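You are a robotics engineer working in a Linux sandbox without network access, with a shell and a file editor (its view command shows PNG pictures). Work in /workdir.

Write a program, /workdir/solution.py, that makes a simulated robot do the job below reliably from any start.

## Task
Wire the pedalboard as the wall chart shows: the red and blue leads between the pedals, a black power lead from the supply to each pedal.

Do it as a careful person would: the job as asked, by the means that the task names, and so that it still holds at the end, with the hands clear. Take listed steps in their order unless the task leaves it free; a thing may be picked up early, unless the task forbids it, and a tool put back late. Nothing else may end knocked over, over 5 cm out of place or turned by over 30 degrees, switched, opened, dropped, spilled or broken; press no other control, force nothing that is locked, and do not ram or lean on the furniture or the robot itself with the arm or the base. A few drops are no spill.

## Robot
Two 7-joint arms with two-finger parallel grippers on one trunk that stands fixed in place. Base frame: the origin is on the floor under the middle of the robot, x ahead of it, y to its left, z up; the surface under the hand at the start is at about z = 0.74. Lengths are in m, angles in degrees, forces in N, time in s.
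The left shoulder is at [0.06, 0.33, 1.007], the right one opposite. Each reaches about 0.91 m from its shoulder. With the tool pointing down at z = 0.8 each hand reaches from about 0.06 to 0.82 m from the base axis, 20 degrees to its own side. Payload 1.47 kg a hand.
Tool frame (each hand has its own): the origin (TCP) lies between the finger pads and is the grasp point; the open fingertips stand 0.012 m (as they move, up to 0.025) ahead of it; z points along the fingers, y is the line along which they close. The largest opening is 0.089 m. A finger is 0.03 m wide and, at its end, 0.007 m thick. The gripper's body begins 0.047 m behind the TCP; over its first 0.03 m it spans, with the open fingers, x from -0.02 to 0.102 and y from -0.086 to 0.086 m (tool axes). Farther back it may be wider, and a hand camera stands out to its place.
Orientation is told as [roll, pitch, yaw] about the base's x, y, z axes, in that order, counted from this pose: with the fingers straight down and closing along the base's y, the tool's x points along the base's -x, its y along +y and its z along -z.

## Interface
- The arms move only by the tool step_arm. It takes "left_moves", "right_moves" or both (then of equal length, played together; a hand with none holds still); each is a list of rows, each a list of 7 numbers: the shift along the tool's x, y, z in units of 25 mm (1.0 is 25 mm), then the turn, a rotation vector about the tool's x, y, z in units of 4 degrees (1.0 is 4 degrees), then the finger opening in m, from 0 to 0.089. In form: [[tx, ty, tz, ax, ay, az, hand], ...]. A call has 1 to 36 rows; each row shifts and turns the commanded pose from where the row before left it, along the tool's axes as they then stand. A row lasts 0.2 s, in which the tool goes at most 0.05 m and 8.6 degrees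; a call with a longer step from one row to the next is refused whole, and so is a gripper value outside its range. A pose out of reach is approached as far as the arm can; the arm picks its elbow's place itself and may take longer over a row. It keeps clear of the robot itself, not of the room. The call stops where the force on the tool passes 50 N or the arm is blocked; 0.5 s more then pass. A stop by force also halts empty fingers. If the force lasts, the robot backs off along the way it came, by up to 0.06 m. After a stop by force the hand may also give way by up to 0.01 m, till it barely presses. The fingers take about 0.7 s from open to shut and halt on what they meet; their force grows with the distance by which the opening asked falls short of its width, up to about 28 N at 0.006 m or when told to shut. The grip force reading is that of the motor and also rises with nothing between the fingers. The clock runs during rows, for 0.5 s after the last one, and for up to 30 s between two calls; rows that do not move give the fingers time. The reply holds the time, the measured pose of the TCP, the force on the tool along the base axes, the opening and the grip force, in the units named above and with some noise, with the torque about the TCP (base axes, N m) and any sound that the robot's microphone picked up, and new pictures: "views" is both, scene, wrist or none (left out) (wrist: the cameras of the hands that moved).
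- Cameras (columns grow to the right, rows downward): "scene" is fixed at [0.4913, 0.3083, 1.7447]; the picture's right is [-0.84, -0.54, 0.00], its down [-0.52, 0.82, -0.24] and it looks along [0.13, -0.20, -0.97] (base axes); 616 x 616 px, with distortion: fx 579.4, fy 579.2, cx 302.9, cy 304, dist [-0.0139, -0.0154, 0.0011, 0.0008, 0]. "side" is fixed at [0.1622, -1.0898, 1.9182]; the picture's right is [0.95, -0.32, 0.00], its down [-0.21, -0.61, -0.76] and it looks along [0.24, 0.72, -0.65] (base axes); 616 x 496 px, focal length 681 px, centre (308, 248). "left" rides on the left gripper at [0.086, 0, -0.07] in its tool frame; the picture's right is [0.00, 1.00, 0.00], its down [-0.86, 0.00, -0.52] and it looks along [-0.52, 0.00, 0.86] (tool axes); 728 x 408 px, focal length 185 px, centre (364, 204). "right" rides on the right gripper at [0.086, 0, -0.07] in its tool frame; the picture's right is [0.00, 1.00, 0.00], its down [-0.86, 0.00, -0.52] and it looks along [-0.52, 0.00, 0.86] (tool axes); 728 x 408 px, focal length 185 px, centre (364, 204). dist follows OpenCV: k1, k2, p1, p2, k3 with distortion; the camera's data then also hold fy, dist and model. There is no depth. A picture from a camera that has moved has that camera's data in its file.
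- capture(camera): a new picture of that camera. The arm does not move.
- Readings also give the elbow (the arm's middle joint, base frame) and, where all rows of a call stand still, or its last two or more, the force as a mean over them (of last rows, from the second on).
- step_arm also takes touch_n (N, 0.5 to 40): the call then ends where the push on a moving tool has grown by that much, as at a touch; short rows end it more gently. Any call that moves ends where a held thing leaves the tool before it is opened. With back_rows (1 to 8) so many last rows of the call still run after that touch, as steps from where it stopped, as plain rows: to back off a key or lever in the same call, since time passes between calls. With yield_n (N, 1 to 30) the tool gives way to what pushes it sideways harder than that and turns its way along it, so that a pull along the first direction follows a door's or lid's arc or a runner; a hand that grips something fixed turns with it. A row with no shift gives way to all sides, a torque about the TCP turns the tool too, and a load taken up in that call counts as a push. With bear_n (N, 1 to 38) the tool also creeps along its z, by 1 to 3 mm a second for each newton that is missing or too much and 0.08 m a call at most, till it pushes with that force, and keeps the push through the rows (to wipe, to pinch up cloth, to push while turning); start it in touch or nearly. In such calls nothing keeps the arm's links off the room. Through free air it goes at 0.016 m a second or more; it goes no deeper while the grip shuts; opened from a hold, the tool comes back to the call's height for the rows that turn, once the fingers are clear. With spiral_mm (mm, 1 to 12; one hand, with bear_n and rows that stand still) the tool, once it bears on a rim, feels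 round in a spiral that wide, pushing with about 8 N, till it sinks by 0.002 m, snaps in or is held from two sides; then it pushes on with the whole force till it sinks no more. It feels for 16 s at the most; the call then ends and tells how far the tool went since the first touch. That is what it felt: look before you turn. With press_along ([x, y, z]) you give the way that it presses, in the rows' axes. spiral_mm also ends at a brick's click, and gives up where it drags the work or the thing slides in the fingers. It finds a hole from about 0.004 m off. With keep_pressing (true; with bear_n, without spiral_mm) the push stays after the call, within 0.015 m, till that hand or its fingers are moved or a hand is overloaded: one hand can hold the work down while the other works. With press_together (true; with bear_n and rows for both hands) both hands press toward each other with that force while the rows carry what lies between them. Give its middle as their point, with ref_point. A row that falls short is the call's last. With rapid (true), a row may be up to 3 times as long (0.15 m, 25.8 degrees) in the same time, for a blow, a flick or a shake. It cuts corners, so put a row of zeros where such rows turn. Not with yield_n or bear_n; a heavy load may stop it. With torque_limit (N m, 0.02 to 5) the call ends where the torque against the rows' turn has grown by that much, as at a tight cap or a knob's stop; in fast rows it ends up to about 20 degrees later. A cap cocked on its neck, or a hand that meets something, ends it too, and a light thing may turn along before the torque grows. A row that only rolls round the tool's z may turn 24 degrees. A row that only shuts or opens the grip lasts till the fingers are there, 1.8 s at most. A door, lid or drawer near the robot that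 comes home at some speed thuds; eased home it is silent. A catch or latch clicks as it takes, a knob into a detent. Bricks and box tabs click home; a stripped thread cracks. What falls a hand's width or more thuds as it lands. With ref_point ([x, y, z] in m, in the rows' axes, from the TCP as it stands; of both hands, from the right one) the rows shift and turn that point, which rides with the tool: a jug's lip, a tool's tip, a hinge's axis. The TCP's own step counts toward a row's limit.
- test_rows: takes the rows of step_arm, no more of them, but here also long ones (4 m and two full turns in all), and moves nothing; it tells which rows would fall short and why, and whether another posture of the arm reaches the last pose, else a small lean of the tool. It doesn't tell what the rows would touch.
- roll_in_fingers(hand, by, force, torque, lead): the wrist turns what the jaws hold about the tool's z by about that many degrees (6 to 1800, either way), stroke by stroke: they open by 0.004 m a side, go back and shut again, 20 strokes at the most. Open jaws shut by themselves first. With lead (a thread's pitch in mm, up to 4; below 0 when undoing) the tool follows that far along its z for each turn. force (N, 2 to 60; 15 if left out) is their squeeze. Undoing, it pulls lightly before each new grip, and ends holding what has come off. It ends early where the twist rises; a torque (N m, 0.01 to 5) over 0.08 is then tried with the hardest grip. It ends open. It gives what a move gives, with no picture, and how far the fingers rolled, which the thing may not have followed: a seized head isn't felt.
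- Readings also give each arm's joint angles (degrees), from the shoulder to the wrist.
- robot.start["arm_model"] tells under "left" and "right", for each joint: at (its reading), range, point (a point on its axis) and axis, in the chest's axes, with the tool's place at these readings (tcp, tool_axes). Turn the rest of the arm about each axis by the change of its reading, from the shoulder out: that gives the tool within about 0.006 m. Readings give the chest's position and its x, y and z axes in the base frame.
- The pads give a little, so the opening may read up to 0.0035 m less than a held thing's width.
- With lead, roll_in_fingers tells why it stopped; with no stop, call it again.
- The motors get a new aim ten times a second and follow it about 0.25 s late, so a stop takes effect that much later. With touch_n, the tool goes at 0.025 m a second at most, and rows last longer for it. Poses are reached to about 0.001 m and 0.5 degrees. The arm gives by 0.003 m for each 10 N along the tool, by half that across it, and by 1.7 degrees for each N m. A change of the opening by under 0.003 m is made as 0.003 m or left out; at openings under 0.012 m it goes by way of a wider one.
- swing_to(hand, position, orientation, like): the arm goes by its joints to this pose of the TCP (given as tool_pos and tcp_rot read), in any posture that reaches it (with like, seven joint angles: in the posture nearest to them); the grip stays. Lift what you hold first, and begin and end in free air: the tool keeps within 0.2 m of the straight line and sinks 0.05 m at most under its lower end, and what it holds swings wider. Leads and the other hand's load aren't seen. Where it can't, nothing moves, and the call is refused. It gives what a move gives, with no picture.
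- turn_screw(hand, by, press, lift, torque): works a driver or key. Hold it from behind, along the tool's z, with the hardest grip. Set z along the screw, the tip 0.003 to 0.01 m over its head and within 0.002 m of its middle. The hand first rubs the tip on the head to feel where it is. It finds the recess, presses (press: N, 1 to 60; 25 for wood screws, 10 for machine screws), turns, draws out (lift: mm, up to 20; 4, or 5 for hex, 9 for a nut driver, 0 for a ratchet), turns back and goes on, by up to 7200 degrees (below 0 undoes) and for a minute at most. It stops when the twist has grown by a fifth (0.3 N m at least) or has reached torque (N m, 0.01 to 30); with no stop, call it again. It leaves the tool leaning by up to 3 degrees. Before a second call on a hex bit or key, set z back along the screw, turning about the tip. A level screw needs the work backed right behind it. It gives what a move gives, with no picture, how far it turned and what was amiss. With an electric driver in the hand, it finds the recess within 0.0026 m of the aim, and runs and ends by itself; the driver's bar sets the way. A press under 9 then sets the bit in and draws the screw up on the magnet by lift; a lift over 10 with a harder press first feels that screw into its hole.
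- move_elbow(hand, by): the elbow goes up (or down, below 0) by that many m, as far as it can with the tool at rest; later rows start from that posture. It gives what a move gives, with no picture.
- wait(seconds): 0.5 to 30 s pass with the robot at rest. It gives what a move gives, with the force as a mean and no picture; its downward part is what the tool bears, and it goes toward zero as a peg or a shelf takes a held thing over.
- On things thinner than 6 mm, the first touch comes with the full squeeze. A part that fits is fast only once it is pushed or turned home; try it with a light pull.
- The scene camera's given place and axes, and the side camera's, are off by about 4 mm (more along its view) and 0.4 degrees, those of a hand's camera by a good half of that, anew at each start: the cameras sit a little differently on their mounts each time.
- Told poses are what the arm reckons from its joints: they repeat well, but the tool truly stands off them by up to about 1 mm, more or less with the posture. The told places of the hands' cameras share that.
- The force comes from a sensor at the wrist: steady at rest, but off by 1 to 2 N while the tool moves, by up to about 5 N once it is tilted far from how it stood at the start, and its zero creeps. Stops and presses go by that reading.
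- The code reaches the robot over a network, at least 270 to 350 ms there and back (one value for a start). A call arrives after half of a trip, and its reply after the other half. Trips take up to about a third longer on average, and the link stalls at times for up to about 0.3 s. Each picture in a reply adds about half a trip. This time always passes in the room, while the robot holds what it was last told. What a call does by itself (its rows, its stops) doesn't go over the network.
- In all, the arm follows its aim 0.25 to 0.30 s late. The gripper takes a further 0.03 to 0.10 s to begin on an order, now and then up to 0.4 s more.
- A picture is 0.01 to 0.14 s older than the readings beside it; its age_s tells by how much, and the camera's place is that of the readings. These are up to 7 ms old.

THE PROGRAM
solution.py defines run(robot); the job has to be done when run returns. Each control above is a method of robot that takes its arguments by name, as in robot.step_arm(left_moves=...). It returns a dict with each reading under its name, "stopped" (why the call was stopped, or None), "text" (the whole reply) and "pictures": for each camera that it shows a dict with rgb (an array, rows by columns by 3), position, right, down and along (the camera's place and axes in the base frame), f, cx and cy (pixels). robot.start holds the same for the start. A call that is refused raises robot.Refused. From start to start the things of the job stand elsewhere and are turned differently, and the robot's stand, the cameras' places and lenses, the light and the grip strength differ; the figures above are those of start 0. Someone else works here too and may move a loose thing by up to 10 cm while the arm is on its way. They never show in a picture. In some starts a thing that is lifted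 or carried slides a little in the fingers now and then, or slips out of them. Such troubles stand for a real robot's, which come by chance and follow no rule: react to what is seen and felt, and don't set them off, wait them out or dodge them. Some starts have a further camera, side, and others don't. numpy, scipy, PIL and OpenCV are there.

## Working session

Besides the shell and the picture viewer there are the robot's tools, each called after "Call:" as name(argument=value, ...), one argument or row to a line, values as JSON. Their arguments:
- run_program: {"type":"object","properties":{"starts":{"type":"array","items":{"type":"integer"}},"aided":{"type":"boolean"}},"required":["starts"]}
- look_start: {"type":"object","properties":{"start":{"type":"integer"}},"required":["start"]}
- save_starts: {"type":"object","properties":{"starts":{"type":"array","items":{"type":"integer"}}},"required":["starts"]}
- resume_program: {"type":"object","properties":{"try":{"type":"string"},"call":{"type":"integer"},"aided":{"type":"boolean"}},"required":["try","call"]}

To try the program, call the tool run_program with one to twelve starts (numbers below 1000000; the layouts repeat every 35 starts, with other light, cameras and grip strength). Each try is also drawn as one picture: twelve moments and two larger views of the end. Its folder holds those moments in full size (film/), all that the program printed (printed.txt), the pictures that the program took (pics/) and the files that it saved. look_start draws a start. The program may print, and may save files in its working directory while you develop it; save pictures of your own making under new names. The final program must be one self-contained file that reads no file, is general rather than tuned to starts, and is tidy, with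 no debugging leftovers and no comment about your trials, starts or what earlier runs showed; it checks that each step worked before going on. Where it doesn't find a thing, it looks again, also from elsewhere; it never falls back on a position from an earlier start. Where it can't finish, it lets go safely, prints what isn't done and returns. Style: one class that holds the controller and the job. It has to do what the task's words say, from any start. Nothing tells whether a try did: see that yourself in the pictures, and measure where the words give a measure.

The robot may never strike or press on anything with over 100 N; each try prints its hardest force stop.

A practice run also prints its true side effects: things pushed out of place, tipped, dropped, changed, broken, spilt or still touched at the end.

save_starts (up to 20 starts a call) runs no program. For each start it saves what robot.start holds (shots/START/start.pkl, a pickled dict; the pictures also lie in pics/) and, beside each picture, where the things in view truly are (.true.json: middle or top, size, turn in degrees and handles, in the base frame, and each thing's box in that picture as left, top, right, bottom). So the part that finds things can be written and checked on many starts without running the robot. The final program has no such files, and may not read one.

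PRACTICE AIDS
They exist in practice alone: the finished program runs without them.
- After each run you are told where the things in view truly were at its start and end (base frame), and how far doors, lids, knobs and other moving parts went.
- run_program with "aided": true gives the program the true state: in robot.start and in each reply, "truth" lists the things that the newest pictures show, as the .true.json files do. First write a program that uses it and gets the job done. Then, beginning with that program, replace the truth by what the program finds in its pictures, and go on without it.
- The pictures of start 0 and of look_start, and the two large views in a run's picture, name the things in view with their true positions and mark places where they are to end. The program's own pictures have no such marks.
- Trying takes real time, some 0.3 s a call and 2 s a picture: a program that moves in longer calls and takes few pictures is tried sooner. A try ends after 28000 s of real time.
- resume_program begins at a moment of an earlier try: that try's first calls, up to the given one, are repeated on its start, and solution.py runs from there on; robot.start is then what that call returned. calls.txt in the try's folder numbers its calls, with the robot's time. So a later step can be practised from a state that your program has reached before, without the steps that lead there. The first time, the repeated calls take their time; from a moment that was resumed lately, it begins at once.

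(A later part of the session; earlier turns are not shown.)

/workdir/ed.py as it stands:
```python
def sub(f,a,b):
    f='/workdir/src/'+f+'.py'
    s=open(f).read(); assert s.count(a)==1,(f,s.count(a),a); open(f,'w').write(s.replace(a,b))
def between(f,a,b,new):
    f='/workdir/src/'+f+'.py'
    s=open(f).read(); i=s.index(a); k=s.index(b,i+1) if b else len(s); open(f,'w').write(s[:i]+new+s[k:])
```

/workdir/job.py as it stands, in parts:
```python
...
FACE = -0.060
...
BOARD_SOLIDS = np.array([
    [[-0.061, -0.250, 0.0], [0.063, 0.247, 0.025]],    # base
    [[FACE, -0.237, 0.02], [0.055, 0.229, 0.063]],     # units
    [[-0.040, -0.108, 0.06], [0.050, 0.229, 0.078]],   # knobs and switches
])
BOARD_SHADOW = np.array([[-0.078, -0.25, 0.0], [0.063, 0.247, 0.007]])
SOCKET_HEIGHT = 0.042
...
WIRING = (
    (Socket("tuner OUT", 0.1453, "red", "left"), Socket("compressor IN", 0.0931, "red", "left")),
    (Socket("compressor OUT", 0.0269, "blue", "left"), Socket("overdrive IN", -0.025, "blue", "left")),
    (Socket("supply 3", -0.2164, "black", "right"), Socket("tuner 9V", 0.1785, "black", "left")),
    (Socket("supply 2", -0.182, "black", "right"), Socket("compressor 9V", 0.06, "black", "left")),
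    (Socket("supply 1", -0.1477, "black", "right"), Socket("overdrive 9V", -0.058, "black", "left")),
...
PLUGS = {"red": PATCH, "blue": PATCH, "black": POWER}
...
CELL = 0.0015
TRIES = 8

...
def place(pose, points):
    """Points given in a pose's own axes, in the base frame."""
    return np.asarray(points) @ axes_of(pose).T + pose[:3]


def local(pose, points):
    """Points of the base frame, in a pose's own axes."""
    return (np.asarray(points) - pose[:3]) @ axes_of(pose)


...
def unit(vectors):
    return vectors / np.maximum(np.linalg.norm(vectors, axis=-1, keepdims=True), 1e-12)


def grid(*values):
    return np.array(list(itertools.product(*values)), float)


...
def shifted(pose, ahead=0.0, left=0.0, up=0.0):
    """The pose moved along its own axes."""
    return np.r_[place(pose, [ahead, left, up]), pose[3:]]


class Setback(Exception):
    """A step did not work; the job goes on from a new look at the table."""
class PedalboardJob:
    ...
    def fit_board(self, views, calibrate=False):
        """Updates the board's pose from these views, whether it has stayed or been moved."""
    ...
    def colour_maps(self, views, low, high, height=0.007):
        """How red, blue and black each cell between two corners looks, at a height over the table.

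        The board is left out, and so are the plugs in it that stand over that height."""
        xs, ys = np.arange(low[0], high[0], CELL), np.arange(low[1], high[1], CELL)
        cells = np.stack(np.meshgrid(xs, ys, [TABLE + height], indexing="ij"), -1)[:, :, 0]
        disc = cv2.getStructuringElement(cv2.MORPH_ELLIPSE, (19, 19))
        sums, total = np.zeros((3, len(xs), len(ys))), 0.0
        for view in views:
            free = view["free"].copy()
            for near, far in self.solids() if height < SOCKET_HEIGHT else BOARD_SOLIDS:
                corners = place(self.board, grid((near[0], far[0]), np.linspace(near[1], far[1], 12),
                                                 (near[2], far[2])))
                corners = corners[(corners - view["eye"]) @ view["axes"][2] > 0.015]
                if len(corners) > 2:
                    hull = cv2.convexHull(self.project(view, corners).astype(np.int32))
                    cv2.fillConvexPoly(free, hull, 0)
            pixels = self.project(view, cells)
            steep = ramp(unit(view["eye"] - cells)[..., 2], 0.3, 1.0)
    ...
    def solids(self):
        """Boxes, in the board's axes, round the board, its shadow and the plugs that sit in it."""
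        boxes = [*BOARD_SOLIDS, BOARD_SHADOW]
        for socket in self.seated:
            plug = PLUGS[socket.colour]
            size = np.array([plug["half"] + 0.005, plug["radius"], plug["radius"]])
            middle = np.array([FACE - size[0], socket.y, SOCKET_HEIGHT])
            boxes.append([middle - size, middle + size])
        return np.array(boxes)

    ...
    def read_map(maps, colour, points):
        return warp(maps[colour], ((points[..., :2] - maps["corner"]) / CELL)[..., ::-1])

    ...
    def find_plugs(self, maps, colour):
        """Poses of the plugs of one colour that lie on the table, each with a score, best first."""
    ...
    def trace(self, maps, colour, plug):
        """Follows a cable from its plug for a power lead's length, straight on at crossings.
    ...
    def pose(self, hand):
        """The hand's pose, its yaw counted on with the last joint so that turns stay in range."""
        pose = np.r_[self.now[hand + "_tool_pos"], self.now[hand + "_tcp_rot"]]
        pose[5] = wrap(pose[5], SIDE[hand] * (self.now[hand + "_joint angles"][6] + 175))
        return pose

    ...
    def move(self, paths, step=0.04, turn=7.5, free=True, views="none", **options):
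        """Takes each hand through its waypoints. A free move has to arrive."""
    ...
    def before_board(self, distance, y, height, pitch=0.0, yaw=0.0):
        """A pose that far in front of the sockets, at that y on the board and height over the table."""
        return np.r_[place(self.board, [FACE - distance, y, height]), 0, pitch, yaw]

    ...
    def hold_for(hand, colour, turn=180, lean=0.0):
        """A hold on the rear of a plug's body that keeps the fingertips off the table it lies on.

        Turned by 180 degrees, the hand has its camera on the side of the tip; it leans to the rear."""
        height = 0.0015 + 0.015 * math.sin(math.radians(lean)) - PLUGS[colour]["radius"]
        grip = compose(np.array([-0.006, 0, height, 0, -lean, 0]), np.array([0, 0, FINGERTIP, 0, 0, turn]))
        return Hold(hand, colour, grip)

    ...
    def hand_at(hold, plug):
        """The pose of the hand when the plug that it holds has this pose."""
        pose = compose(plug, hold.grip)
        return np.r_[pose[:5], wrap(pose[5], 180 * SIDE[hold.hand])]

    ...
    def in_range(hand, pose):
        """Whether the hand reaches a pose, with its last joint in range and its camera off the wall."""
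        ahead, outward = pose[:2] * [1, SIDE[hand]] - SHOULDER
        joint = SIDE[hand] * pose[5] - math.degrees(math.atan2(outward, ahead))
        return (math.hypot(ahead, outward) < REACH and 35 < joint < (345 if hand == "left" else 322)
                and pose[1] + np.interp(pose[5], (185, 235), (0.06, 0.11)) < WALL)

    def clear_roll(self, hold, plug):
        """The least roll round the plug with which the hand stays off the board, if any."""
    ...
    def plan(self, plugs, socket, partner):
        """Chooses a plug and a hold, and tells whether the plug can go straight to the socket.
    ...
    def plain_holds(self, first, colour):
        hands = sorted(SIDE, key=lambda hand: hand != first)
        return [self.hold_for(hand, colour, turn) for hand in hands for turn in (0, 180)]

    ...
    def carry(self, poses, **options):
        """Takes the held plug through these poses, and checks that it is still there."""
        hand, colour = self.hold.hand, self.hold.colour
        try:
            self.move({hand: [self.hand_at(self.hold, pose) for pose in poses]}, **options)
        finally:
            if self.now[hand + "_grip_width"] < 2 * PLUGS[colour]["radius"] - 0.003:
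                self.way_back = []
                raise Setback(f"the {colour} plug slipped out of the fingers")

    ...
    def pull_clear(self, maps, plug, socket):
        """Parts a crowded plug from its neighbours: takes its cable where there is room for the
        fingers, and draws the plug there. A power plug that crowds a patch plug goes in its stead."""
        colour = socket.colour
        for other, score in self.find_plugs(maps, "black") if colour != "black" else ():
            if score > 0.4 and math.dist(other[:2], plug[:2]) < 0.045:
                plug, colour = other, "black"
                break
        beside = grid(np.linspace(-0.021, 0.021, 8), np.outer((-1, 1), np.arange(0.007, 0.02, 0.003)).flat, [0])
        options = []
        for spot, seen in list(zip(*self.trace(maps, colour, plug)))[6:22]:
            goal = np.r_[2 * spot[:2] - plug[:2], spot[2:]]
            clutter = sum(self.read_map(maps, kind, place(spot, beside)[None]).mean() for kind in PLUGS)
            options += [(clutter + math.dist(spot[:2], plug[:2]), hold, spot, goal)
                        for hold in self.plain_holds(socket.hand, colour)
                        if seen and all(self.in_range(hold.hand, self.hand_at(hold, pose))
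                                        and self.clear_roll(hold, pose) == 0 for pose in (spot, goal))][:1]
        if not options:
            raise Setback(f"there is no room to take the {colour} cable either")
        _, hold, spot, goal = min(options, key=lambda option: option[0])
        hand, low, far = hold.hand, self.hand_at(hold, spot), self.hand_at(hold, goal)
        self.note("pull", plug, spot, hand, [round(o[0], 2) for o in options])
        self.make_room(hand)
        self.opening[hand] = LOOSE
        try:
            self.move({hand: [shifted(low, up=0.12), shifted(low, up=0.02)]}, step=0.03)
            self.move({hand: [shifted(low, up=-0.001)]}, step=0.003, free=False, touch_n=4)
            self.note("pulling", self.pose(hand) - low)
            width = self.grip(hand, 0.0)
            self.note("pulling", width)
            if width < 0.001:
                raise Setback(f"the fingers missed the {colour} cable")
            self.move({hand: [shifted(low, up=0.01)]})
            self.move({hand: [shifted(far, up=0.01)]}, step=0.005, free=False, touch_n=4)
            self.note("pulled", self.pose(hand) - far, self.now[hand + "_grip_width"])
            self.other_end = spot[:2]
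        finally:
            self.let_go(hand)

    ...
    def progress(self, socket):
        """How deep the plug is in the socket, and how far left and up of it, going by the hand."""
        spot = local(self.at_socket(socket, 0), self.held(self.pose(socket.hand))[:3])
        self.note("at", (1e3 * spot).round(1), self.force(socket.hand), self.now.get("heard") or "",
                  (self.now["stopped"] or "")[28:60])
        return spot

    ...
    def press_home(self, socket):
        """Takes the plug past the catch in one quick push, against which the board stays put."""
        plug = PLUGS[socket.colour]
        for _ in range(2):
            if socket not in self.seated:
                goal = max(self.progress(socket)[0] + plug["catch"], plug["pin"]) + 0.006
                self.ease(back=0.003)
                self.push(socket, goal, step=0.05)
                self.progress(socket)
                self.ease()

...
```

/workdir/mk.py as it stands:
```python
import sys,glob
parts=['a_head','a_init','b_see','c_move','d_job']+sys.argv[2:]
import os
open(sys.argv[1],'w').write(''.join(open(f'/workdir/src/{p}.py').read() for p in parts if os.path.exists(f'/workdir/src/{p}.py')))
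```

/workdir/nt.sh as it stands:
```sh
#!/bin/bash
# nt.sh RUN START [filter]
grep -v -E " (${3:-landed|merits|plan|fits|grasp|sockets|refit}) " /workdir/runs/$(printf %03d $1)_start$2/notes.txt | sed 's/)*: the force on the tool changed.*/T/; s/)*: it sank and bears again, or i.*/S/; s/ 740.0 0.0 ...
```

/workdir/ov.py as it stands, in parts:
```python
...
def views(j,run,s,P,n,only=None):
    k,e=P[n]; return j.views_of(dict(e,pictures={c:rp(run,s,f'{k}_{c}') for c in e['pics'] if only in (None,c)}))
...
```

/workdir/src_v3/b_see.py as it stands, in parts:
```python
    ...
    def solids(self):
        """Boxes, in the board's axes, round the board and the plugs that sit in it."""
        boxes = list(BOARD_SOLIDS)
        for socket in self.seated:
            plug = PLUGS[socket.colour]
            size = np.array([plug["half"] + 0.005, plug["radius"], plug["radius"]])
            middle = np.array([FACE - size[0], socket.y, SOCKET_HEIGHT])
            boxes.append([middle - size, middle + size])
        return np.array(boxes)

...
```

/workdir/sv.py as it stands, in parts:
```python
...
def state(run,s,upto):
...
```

```bash
cd /workdir && ./nt.sh 22 152 'sockets|grasp|landed' | sed -n '/socket tuner 9V/,/socket supply 1/p' | head -75; python gr.py "[(22,121),(22,152)]" | cut -c1-150
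```

```text
107 t=268 socket tuner 9V
107 t=268 merits (522 434) -2.11 (509 -146) 0.83 (524 -74) 0.81 (420 355) 0.79 (624 328) 3.10 (422 -431) 1.04 (363 151) 0.40 (315 -296) 0.32 (524 -45)
107 t=268 SETBACK the black plug cannot be gripped where it lies
111 t=278 socket tuner 9V
111 t=278 merits (523 436) -2.09 (510 -147) 0.87 (523 -71) 0.86 (420 353) 0.81 (625 326) 3.11 (363 187) 0.63 (606 149) 0.66 (354 148) 0.42 (616 275) 0
111 t=278 pull [625.5 326.5 746.0 0.0 0.0 78.0] [617.2 197.2 746.0 0.0 0.0 84.0] left [np.float32(0.22), np.float32(0.2), np.float32(0.2)]
114 t=288 pulling [0.0 0.1 -0.6 0.1 0.1 0.3]
115 t=289 pulling 0.0031
117 t=292 pulled [7.3 112.4 10.2 0.2 0.0 0.2] 0.0031
122 t=305 socket tuner 9V
122 t=305 merits (523 437) -2.09 (510 -147) 0.88 (523 -71) 0.85 (420 356) 0.85 (627 311) 2.49 (613 154) 1.26 (420 -434) 1.10 (555 -46) 0.71 (589 113) 
122 t=305 SETBACK the black plug cannot be gripped where it lies
126 t=317 socket tuner 9V
126 t=317 merits (523 436) -2.13 (510 -147) 0.83 (523 -71) 0.82 (420 355) 0.82 (627 308) 2.44 (421 -431) 1.08 (315 -297) 0.36 (504 -120) 0.01 (363 140
126 t=317 pull [627.4 308.5 746.0 0.0 0.0 84.0] [618.7 193.9 746.0 0.0 0.0 87.0] left [np.float32(0.16)]
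129 t=327 pulling [0.5 -0.8 -0.1 -0.1 0.0 -0.2]
130 t=329 pulling 0.0031
132 t=332 pulled [8.5 101.3 9.7 -0.2 0.0 -0.0] 0.0031
137 t=344 socket tuner 9V
137 t=344 merits (523 436) -2.10 (510 -147) 0.87 (523 -71) 0.86 (420 353) 0.78 (627 304) 2.36 (363 190) 0.62 (615 154) 1.26 (619 274) 2.13 (406 478) -
137 t=344 SETBACK the black plug cannot be gripped where it lies
141 t=355 socket tuner 9V
141 t=355 merits (523 436) -2.12 (509 -146) 0.87 (523 -71) 0.86 (419 355) 0.84 (616 155) 1.46 (421 -434) 1.08 (626 290) 2.31
141 t=355 SETBACK there is no room to take the black cable either
145 t=367 socket tuner 9V
145 t=367 merits (523 434) -2.13 (509 -147) 0.84 (419 355) 0.83 (523 -71) 0.81 (424 -431) 1.02 (308 -299) 0.35 (616 155) 1.23 (626 305) 2.26 (503 -120
145 t=367 SETBACK the black plug cannot be gripped where it lies
149 t=379 socket tuner 9V
149 t=379 merits (509 -146) 0.87 (524 437) -2.14 (524 -71) 0.84 (420 353) 0.80 (363 191) 0.66 (626 302) 2.35 (618 160) 0.97 (524 -42) -0.16 (546 -48) 
149 t=379 pull [626.0 302.5 746.0 0.0 0.0 84.0] [618.4 192.8 746.0 0.0 0.0 84.0] left [np.float32(0.16)]
152 t=389 pulling [0.1 -0.4 -0.5 -0.2 -0.1 0.2]
153 t=391 pulling 0.0028
155 t=394 pulled [7.1 97.6 10.0 -0.2 -0.3 0.2] 0.0028
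161 t=408 socket supply 2
161 t=408 plan [523.8 -72.5 746.0 0.0 0.0 276.0] right [ 0. 0. 180.] True
164 t=418 fits [523.8 -72.5 746.0 0.0 0.0 276.0] [523.1 -69.0 746.0 0.0 0.0 276.0] 0.7022424
168 t=429 refit [735.5 138.6 4.8] [-2.6 0.6 0.0 -1.1 0.0 -0.4] [(55, 0.67, -1.0, -0.0), (55, 0.67, -1.0, -0.0)]
170 t=433 at [2.7 0.7 0.2] [ 0.9 0.6 -0.4] T
171 t=446 at [ 6.3 -0.1 1.5] [-1.8 -0.4 -0.1] S
173 t=449 at [12.2 -0.2 1.2] [-13.8 -4.5 5.2] snap 
180 t=464 socket compressor 9V
180 t=464 merits (519 353) 3.54 (509 -146) 0.84 (420 353) 0.84 (422 -432) 1.12 (321 -299) 0.44 (534 44) 0.85 (363 151) 0.46 (537 16) 1.02 (629 266) 2.
180 t=464 plan [519.6 353.5 746.0 0.0 0.0 84.0] left [ 0. 0. 180.] True
183 t=473 fits [519.6 353.5 746.0 0.0 0.0 84.0] [519.4 353.0 746.0 0.0 0.0 84.0] 0.8062092
187 t=484 refit [738.2 139.2 5.5] [-1.6 1.0 -0.3] [(71, 0.68, -2.0, 0.0), (71, 0.68, -2.0, 1.0)]
189 t=488 at [-0.8 0.3 0.4] [ 1.6 0. -0.4] T
190 t=495 at [ 0.4 0.3 -0.4] [-0.8 -0.2 0.3] S
194 t=506 SETBACK the plug did not find compressor 9V
197 t=516 socket compressor 9V
197 t=516 merits (509 -147) 0.88 (519 353) 3.48 (420 353) 0.79 (629 281) 2.47 (533 46) 0.85 (536 17) 1.06 (362 185) 0.45 (503 -120) -0.09 (320 139) 0.
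197 t=516 plan [519.8 353.5 746.0 0.0 0.0 84.0] left [ 0. 0. 180.] True
200 t=525 fits [519.8 353.5 746.0 0.0 0.0 84.0] [519.3 352.5 746.0 0.0 0.0 84.0] 0.75311065
204 t=535 refit [737.5 137.7 5.3] [-0.7 -0.1 -0.5] [(79, 0.75, -1.0, -1.0), (80, 0.76, -1.0, -1.0)]
206 t=539 at [-3.2 0.6 -0.5] [0. 0.2 0.2] T
207 t=550 at [2.4 0.7 0.6] [-1.1 0.4 -0.5] S
209 t=552 at [7.2 1. 0.1] [-19.4 -1.1 6.5] snap 
216 t=565 socket supply 1Traceback (most recent call last):
  File "/workdir/gr.py", line 24, in <module>
    for run,s in eval(sys.argv[1]): rep(run,s)
                                    ~~~^^^^^^^
  File "/workdir/gr.py", line 17, in rep
    hp=np.r_[G[n][hand+'_tool_pos'],G[n][hand+'_tcp_rot']]; h0=local(hp,t['centre'])
             ~~~~^^^^^^^^^^^^^^^^^^
KeyError: '0._tool_pos'
```

```bash
cd /workdir && cat gr.py; ./nt.sh 22 121 'merits|sockets|fits|grasp|landed|plan' | sed -n '1,/socket supply 3/p'
```

```text
"""fit vs truth at the grasp, and the plug in the hand at the refit"""
from lg import *
from job import *
import re
def six(t): return np.array([float(x) for x in t.split()])/[1e3,1e3,1e3,1,1,1]
def rep(run,s):
    G={e['n']:e for e in L(run,s)}; hand=None
    for l in open(f'runs/{run:03d}_start{s}/notes.txt'):
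        w=l.split(); n=int(w[0])
        if w[2]=='socket': name=' '.join(w[3:]); col=[x.colour for p in WIRING for x in p if x.name==name][0]; hand=[x.hand for p in WIRING for x in p if x.name==name][0]; plug=None; off=0.01*(col!='black')
        if w[2]=='plan': hand=w[-3]
        if w[2]=='fits': nf=n; raw=six(re.findall(r'\[(.*?)\]',l)[1])
        if w[2]=='grasp' and 'nf' in dir():
            plug=six(re.findall(r'\[(.*?)\]',l)[0]); T=[t for t in G[nf].get('truth',[]) if 'plug' in t['name']]
            if not T: continue
            t=min(T,key=lambda t:math.dist(t['centre'],plug[:3])); d=local(plug,t['centre'])-[off,0,0]
            hp=np.r_[G[n][hand+'_tool_pos'],G[n][hand+'_tcp_rot']]; h0=local(hp,t['centre'])
            print('\n%d %-15s true-fit'%(n,name),(1e3*d).round(1),'z %.1f/%.1f pitch %.1f/%.1f tilt'%(1e3*t['centre'][2],1e3*raw[2],plug[4],raw[4]),t.get('tilt'),end=' ')
        if w[2]=='refit' and plug is not None:
            hp=np.r_[G[n][hand+'_tool_pos'],G[n][hand+'_tcp_rot']]; T=[t for t in G[n].get('truth',[]) if 'plug' in t['name']]
            if not T: continue
            t=min(T,key=lambda t:math.dist(t['centre'],hp[:3])); print('| moved in hand',(1e3*(local(hp,t['centre'])-h0)*[-1,-1,1]).round(1),t.get('tilt'),end='')
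    print()
for run,s in eval(sys.argv[1]): rep(run,s)
5 t=17 calibrated [737.2 146.9 -1.6] [(465, 0.59, 3.0, 2.0), (464, 0.59, 3.0, 2.0)] [-0.7 1.0 -2.7 -0.0 -0.0 -0.0] [2.6 0.8 -3.8 0.0 0.0 -0.0]
9 t=32 socket tuner OUT
16 t=55 refit [738.0 146.8 -1.6] [-3.3 0.1 0.2] [(53, 0.66, -3.0, 0.0), (47, 0.58, -3.0, 1.0)]
18 t=59 at [ 3.2 -0.4 -0.9] [ 0.2 -1.1 -0.6] T
19 t=63 at [14.4 -0.8 0.2] [-1.3 -0.9 -0.2] S
21 t=66 at [14.8 -1. -0.7] [ 1.7 1.6 -1.7] T
23 t=68 at [26.6 0. -2.5] [-17.8 2.3 3.3] 
24 t=70 at [26.7 0. -2.4] [ 4.8 2.2 -3.2] 
26 t=72 at [36.8 -0.3 -3.1] [-18.5 1.4 4.2] snap 
33 t=85 socket compressor IN
40 t=106 refit [741.7 146.9 -2.6] [-3.4 -0.1 0.3] [(72, 0.78, -3.0, 0.0), (71, 0.77, -3.0, 0.0)]
42 t=110 at [-3.4 -0.9 0.2] [-0.8 -0.2 -0.1] T
43 t=114 at [ 5.5 -0.4 -1.8] [-1. -0.2 -0.5] S
45 t=117 at [ 6.1 -0.7 -1.6] [ 0. -0.3 -1.3] T
47 t=119 at [29.4 -0.1 -1.8] [-18. -0.1 9.2] 
48 t=120 at [29.4 -0.1 -1.7] [ 0. -0.2 -2.3] 
50 t=123 at [40.3 0.6 -1.2] [-15.9 0.2 4.9] snap 
57 t=136 socket compressor OUT
64 t=156 refit [748.3 146.8 -3.8] [-2.0 0.5 -0.1] [(78, 0.79, -2.0, 0.0), (77, 0.78, -2.0, 0.0)]
66 t=160 at [ 0.3 0. -1. ] [-0.3 0. -0.1] T
67 t=164 at [17. -0.5 0.2] [-0.9 0.1 0. ] S
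69 t=167 at [17.3 -0.3 -0.4] [ 0.6 -0.1 -1.1] T
71 t=169 at [28.7 -0.6 -0.4] [-20.8 1.9 7.1] snap 
77 t=183 socket overdrive IN
84 t=204 refit [748.0 147.7 -3.8] [-3.1 1.0 0.2] [(69, 0.68, -3.0, 1.0), (70, 0.69, -3.0, 1.0)]
86 t=209 at [ 2.1 -1. -0.1] [-0.5 -1.3 0.2] T
87 t=213 at [13.9 -1.3 0.5] [-1.2 -0.7 0.4] S
89 t=215 at [14.7 -1.6 -0.6] [ 1.9 0. -1.1] T
91 t=218 at [28.1 -2.6 -1.9] [-16.4 1.4 2.6] 
92 t=219 at [28.2 -2.6 -1.8] [ 4.7 -0.5 -3.3] 
94 t=221 at [38.6 -3.1 -1.8] [-18. 3.1 3.9] snap 
101 t=238 socket supply 3
```

```bash
cd /workdir && sed -i "s/if w\[2\]=='plan': hand=w\[-3\]/if w[2]=='plan': hand='left' if ' left ' in l else 'right'/" gr.py && ./nt.sh 21 121 'merits|sockets|fits|grasp|landed|plan' | sed -n '1,/socket supply 3/p' | grep -v calib;  python gr.py "[(21,121),(22,121),(22,152)]" | cut -c1-150
```

```text
9 t=34 socket tuner OUT
16 t=58 refit [738.0 146.9 -1.6] [-3.2 -0.2 0.2] [(52, 0.63, -3.0, 0.0), (51, 0.62, -3.0, 0.0)]
18 t=62 at [ 7.8 -0.5 -0.3] [-0.8 -0.9 -0.3] T
20 t=66 at [16.2 -0.6 0.1] [ 1.3 -0.7 -1.3] T
22 t=68 at [27.3 -0.5 -0.5] [-18.2 -2.4 5.5] snap 
29 t=81 socket compressor IN
36 t=103 refit [737.8 147.4 -1.7] [-2.3 -0.0 -0.0] [(68, 0.74, -2.0, -0.0), (71, 0.77, -2.0, -0.0)]
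38 t=108 at [ 9. -0.6 -0.1] [-1.2 -1.1 -0.9] T
40 t=111 at [17.9 -0.8 0.1] [ 1. -2.1 -2. ] T
42 t=113 at [28.9 -0.7 -0. ] [-16.7 -2. 5.1] snap 
49 t=127 socket compressor OUT
56 t=148 refit [737.7 147.1 -1.6] [-2.3 0.3 -0.0] [(67, 0.67, -2.0, 0.0), (68, 0.68, -2.0, 0.0)]
58 t=154 at [11.4 -0.6 0.1] [ 2.4 -0.5 -0.8] T
60 t=157 at [17.3 -0.6 0.2] [ 1.6 -0.8 -0.5] T
62 t=159 at [28.8 -0.4 -0.1] [-16.1 0.3 5.3] snap 
69 t=173 socket overdrive IN
76 t=197 refit [737.6 148.5 -1.7] [-2.8 1.4 0.1] [(71, 0.7, -3.0, 2.0), (71, 0.7, -3.0, 2.0)]
78 t=201 at [ 1.5 -1.4 -0.5] [ 0.5 -1.9 -0.6] T
79 t=206 at [14.2 -1.8 0.4] [-1.5 -0.7 -0.6] S
81 t=208 at [15.4 -2.3 -0.6] [ 1.4 0.2 -1.4] T
83 t=211 at [28.7 -2.1 -2.4] [-13.9 2.8 1.3] snap 
90 t=225 socket supply 3

15 tuner OUT       true-fit [ 2.1 -0.3  0. ] z 747.0/747.0 pitch 0.0/0.0 tilt 90 | moved in hand [-0.2  1.   0.5] 90
35 compressor IN   true-fit [-0.6 -0.   0.4] z 748.0/748.8 pitch 7.5/7.5 tilt 82 | moved in hand [ 1.  -0.  -0.5] 90
55 compressor OUT  true-fit [-0.6  1.   0. ] z 747.0/747.0 pitch 0.0/0.0 tilt 90 | moved in hand [ 0.6 -0.6 -0.5] 90
75 overdrive IN    true-fit [1.9 0.6 0.8] z 748.0/748.8 pitch 7.5/7.5 tilt 82 | moved in hand [ 0.2 -1.1 -0. ] 91
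96 supply 3        true-fit [ 0.6 -0.9  0. ] z 746.0/746.0 pitch 0.0/0.0 tilt 90 | moved in hand [-0.6  0.4 -0.2] 90
185 supply 2        true-fit [-0.3  0.3  0. ] z 746.0/746.0 pitch 0.0/0.0 tilt 89 | moved in hand [-0.3 -0.3  0.3] 88
203 compressor 9V   true-fit [-1.  -0.4  0. ] z 746.0/746.0 pitch 0.0/0.0 tilt 90 | moved in hand [ 0.8  0.5 -0.4] 91
222 supply 1        true-fit [ 0.1 -0.8  0. ] z 746.0/746.0 pitch 0.0/0.0 tilt 90 | moved in hand [-0.1 -0.  -0.4] 90

15 tuner OUT       true-fit [2. 1. 0.] z 747.0/747.0 pitch 0.0/0.0 tilt 90 | moved in hand [ 0.  -0.1  0.1] 91
39 compressor IN   true-fit [ 1.8  0.9 -0.3] z 747.0/748.8 pitch 7.5/7.5 tilt 89 | moved in hand [ 0.8 -1.2  0.3] 96
63 compressor OUT  true-fit [-0.5  0.9  0. ] z 747.0/747.0 pitch 0.0/0.0 tilt 90 | moved in hand [ 0.3 -0.3 -0.5] 90
83 overdrive IN    true-fit [ 2.8 -0.8  0.9] z 748.0/748.8 pitch 7.5/7.5 tilt 84 | moved in hand [-0.3  0.8 -1.1] 91
107 supply 3        true-fit [-0.1 -0.4  0. ] z 746.0/746.0 pitch 0.0/0.0 tilt 90 | moved in hand [-0.4 -0.3  0. ] 90
148 tuner 9V        true-fit [-0.1  1.4  0. ] z 746.0/746.0 pitch 0.0/0.0 tilt 90 | moved in hand [ 0.4 -1.   0.2] 90
167 supply 2        true-fit [ 0.2 -1.5  0. ] z 746.0/746.0 pitch 0.0/0.0 tilt 90 | moved in hand [-0.6  0.5  0.1] 90
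185 compressor 9V   true-fit [-0.  1.  0.] z 746.0/746.0 pitch 0.0/0.0 tilt 90 | moved in hand [ 0.  -0.8  0.3] 91
202 compressor 9V   true-fit [-0.9  0.4  0. ] z 746.0/746.0 pitch 0.0/0.0 tilt 90 | moved in hand [ 0.5  0.2 -0.7] 90
221 supply 1        true-fit [ 0.2 -0.8  0. ] z 746.0/746.0 pitch 0.0/0.0 tilt 90 | moved in hand [0.4 0.8 0.9] 93
240 overdrive 9V    true-fit [-1.3  0.7  0. ] z 746.0/746.0 pitch 0.0/0.0 tilt 90 | moved in hand [ 1.3 -0.5  0.2] 90

15 tuner OUT       true-fit [0.9 1.2 0. ] z 747.0/747.0 pitch 0.0/0.0 tilt 90 | moved in hand [ 0.3 -1.   0. ] 90
35 compressor IN   true-fit [ 1.1 -0.6  0.6] z 748.0/748.8 pitch 7.5/7.5 tilt 83 | moved in hand [0.2 0.6 0.2] 90
55 compressor OUT  true-fit [ 0.2 -0.2  0. ] z 747.0/747.0 pitch 0.0/0.0 tilt 90 | moved in hand [ 0.4  0.5 -0.4] 90
75 overdrive IN    true-fit [ 0.6 -0.3  0.6] z 748.0/748.8 pitch 7.5/7.5 tilt 82 | moved in hand [-0.1  0.3 -0.5] 90
94 supply 3        true-fit [-1.   0.4  0. ] z 746.0/746.0 pitch 0.0/0.0 tilt 90 | moved in hand [-0.2 -0.7  0.7] 90
167 supply 2        true-fit [-0.1 -1.1  0. ] z 746.0/746.0 pitch 0.0/0.0 tilt 90 | moved in hand [-0.7  2.1  0.3] 90
186 compressor 9V   true-fit [0.8 1.5 0. ] z 746.0/746.0 pitch 0.0/0.0 tilt 90 | moved in hand [ 0.1 -2.3  0.4] 89
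203 compressor 9V   true-fit [1.5 0.5 0. ] z 746.0/746.0 pitch 0.0/0.0 tilt 90 | moved in hand [-0.4 -0.7 -0.3] 91
222 supply 1        true-fit [-1.2  0.4  0. ] z 746.0/746.0 pitch 0.0/0.0 tilt 90 | moved in hand [-0.6 -0.2 -0.4] 89
241 overdrive 9V    true-fit [1.  0.4 0. ] z 746.0/746.0 pitch 0.0/0.0 tilt 90 | moved in hand [ 1.1 -0.4  0.2] 90
```

```bash
cd /workdir && python - <<'E'
from ed import *
sub('b_see','''        """Boxes, in the board's axes, round the board, its shadow and the plugs that sit in it."""
        boxes = [*BOARD_SOLIDS, BOARD_SHADOW]
''','''        """Boxes, in the board's axes, round the board and the plugs that sit in it."""
        boxes = list(BOARD_SOLIDS)
''')
sub('b_see','in self.solids() if height < SOCKET_HEIGHT else BOARD_SOLIDS:','in [BOARD_SHADOW, *self.solids()] if height < SOCKET_HEIGHT else BOARD_SOLIDS:')
sub('a_head','TRIES = 8','TRIES = 10')
between('d_job','        beside = grid(np.linspace(-0.021','        self.note("pull"','''        beside = grid(np.linspace(-0.021, 0.021, 8), np.outer((-1, 1), np.arange(0.007, 0.02, 0.003)).flat, [0])
        options = []
        for spot, seen in list(zip(*self.trace(maps, colour, plug)))[6:26]:
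            x, y, height = local(self.board, spot[:3])
            out = self.before_board(max(FACE - x, 0.17), y, height, 0, spot[5])
            way = [spot, out, shifted(out, ahead=-0.07)]
            clutter = sum(self.read_map(maps, kind, place(spot, beside)[None]).mean() for kind in PLUGS)
            options += [(clutter + math.dist(spot[:2], plug[:2]), hold, way)
                        for hold in self.plain_holds(socket.hand, colour)
                        if seen and all(self.in_range(hold.hand, self.hand_at(hold, pose))
                                        and self.clear_roll(hold, pose) == 0 for pose in way)][:1]
        if not options:
            raise Setback(f"there is no room to take the {colour} cable either")
        _, hold, way = min(options, key=lambda option: option[0])
        hand, spot = hold.hand, way[0]
        low, *way = (self.hand_at(hold, pose) for pose in way)
''')
between('d_job','            self.move({hand: [shifted(low, up=0.01)]})','        finally:','''            self.move({hand: [shifted(low, up=0.01)]})
            self.move({hand: [shifted(pose, up=0.01) for pose in way]}, step=0.005, free=False, touch_n=5)
            self.note("pulled", self.pose(hand) - way[-1], self.now[hand + "_grip_width"])
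            end = self.pose(hand)[:2]
            self.other_end = end + math.dist(spot[:2], plug[:2]) * unit(plug[:2] - end)
''')
sub('d_job','''        for _ in range(2):
            if socket not in self.seated:
                goal = max(self.progress(socket)[0] + plug["catch"], plug["pin"]) + 0.006
''','''        for rest in (plug["catch"], 0.006, 0.006):
            if socket not in self.seated:
                goal = max(self.progress(socket)[0] + rest, plug["pin"]) + 0.006
''')
E
python mk.py job.py && python mk.py solution.py dev1 && cat > t28.py <<'E'
from sv import *
for run,s,n in ((21,121,245),(22,152,111)):
    j,P=state(run,s,n); V=views(j,run,s,P,n-1)+views(j,run,s,P,n); j.fit_board(V)
    maps=j.colour_maps(V,(j.board[0]-0.45,-0.5),(j.board[0]+0.05,0.56)); F=j.find_plugs(maps,'black')
    p=min((f[0] for f in F),key=lambda p:math.dist(p[:2],(.6,.32)))
    class Stop(Exception): pass
    def note(*a): print(a); raise Stop
    j.note=note
    print(j.plan([p],*WIRING[2][::-1]),j.clear_roll(j.hold_for('left','black'),p))
    try: j.pull_clear(maps,p,WIRING[2][1])
    except Stop: pass
E
python t28.py
```

```text
(array([ 0.56,  0.31,  0.75,  0.  ,  0.  , 90.  ]), Hold(hand='left', colour='black', grip=array([ -0.01,   0.  ,   0.02,   0.  ,   0.  , 180.  ])), True) 0
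('pull', array([ 0.56,  0.31,  0.75,  0.  ,  0.  , 90.  ]), array([ 0.56,  0.23,  0.75,  0.  ,  0.  , 93.  ]), 'left', [np.float32(0.12), np.float32(0.11), np.float32(0.11), np.float32(0.11), np.float32(0.1), np.float32(0.1), np.float32(0.1), np.float32(0.12), np.float32(0.13), np.float32(0.15), np.float32(0.17), np.float32(0.17), np.float32(0.17), np.float32(0.18), np.float32(0.2), np.float32(0.2), np.float32(0.18), np.float32(0.18), np.float32(0.19), np.float32(0.18)])
(array([ 0.63,  0.33,  0.75,  0.  ,  0.  , 78.  ]), Hold(hand='left', colour='black', grip=array([ -0.01,   0.  ,   0.02,   0.  ,   0.  , 180.  ])), True) -12
('pull', array([ 0.63,  0.33,  0.75,  0.  ,  0.  , 78.  ]), array([ 0.62,  0.2 ,  0.75,  0.  ,  0.  , 78.  ]), 'left', [np.float32(0.21), np.float32(0.2), np.float32(0.2)])
```

```bash
cd /workdir && python - <<'E'
from ed import *
sub('d_job','''        for rest in (plug["catch"], 0.006, 0.006):
            if socket not in self.seated:
                goal = max(self.progress(socket)[0] + rest, plug["pin"]) + 0.006
''','''        for share in (1.0, 0.5, 0.5):
            if socket not in self.seated:
                goal = max(self.progress(socket)[0] + share * plug["catch"], plug["pin"]) + 0.006
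''')
E
python mk.py job.py && python mk.py solution.py dev1 && python -c "import solution"
```

```text
(no output)
```

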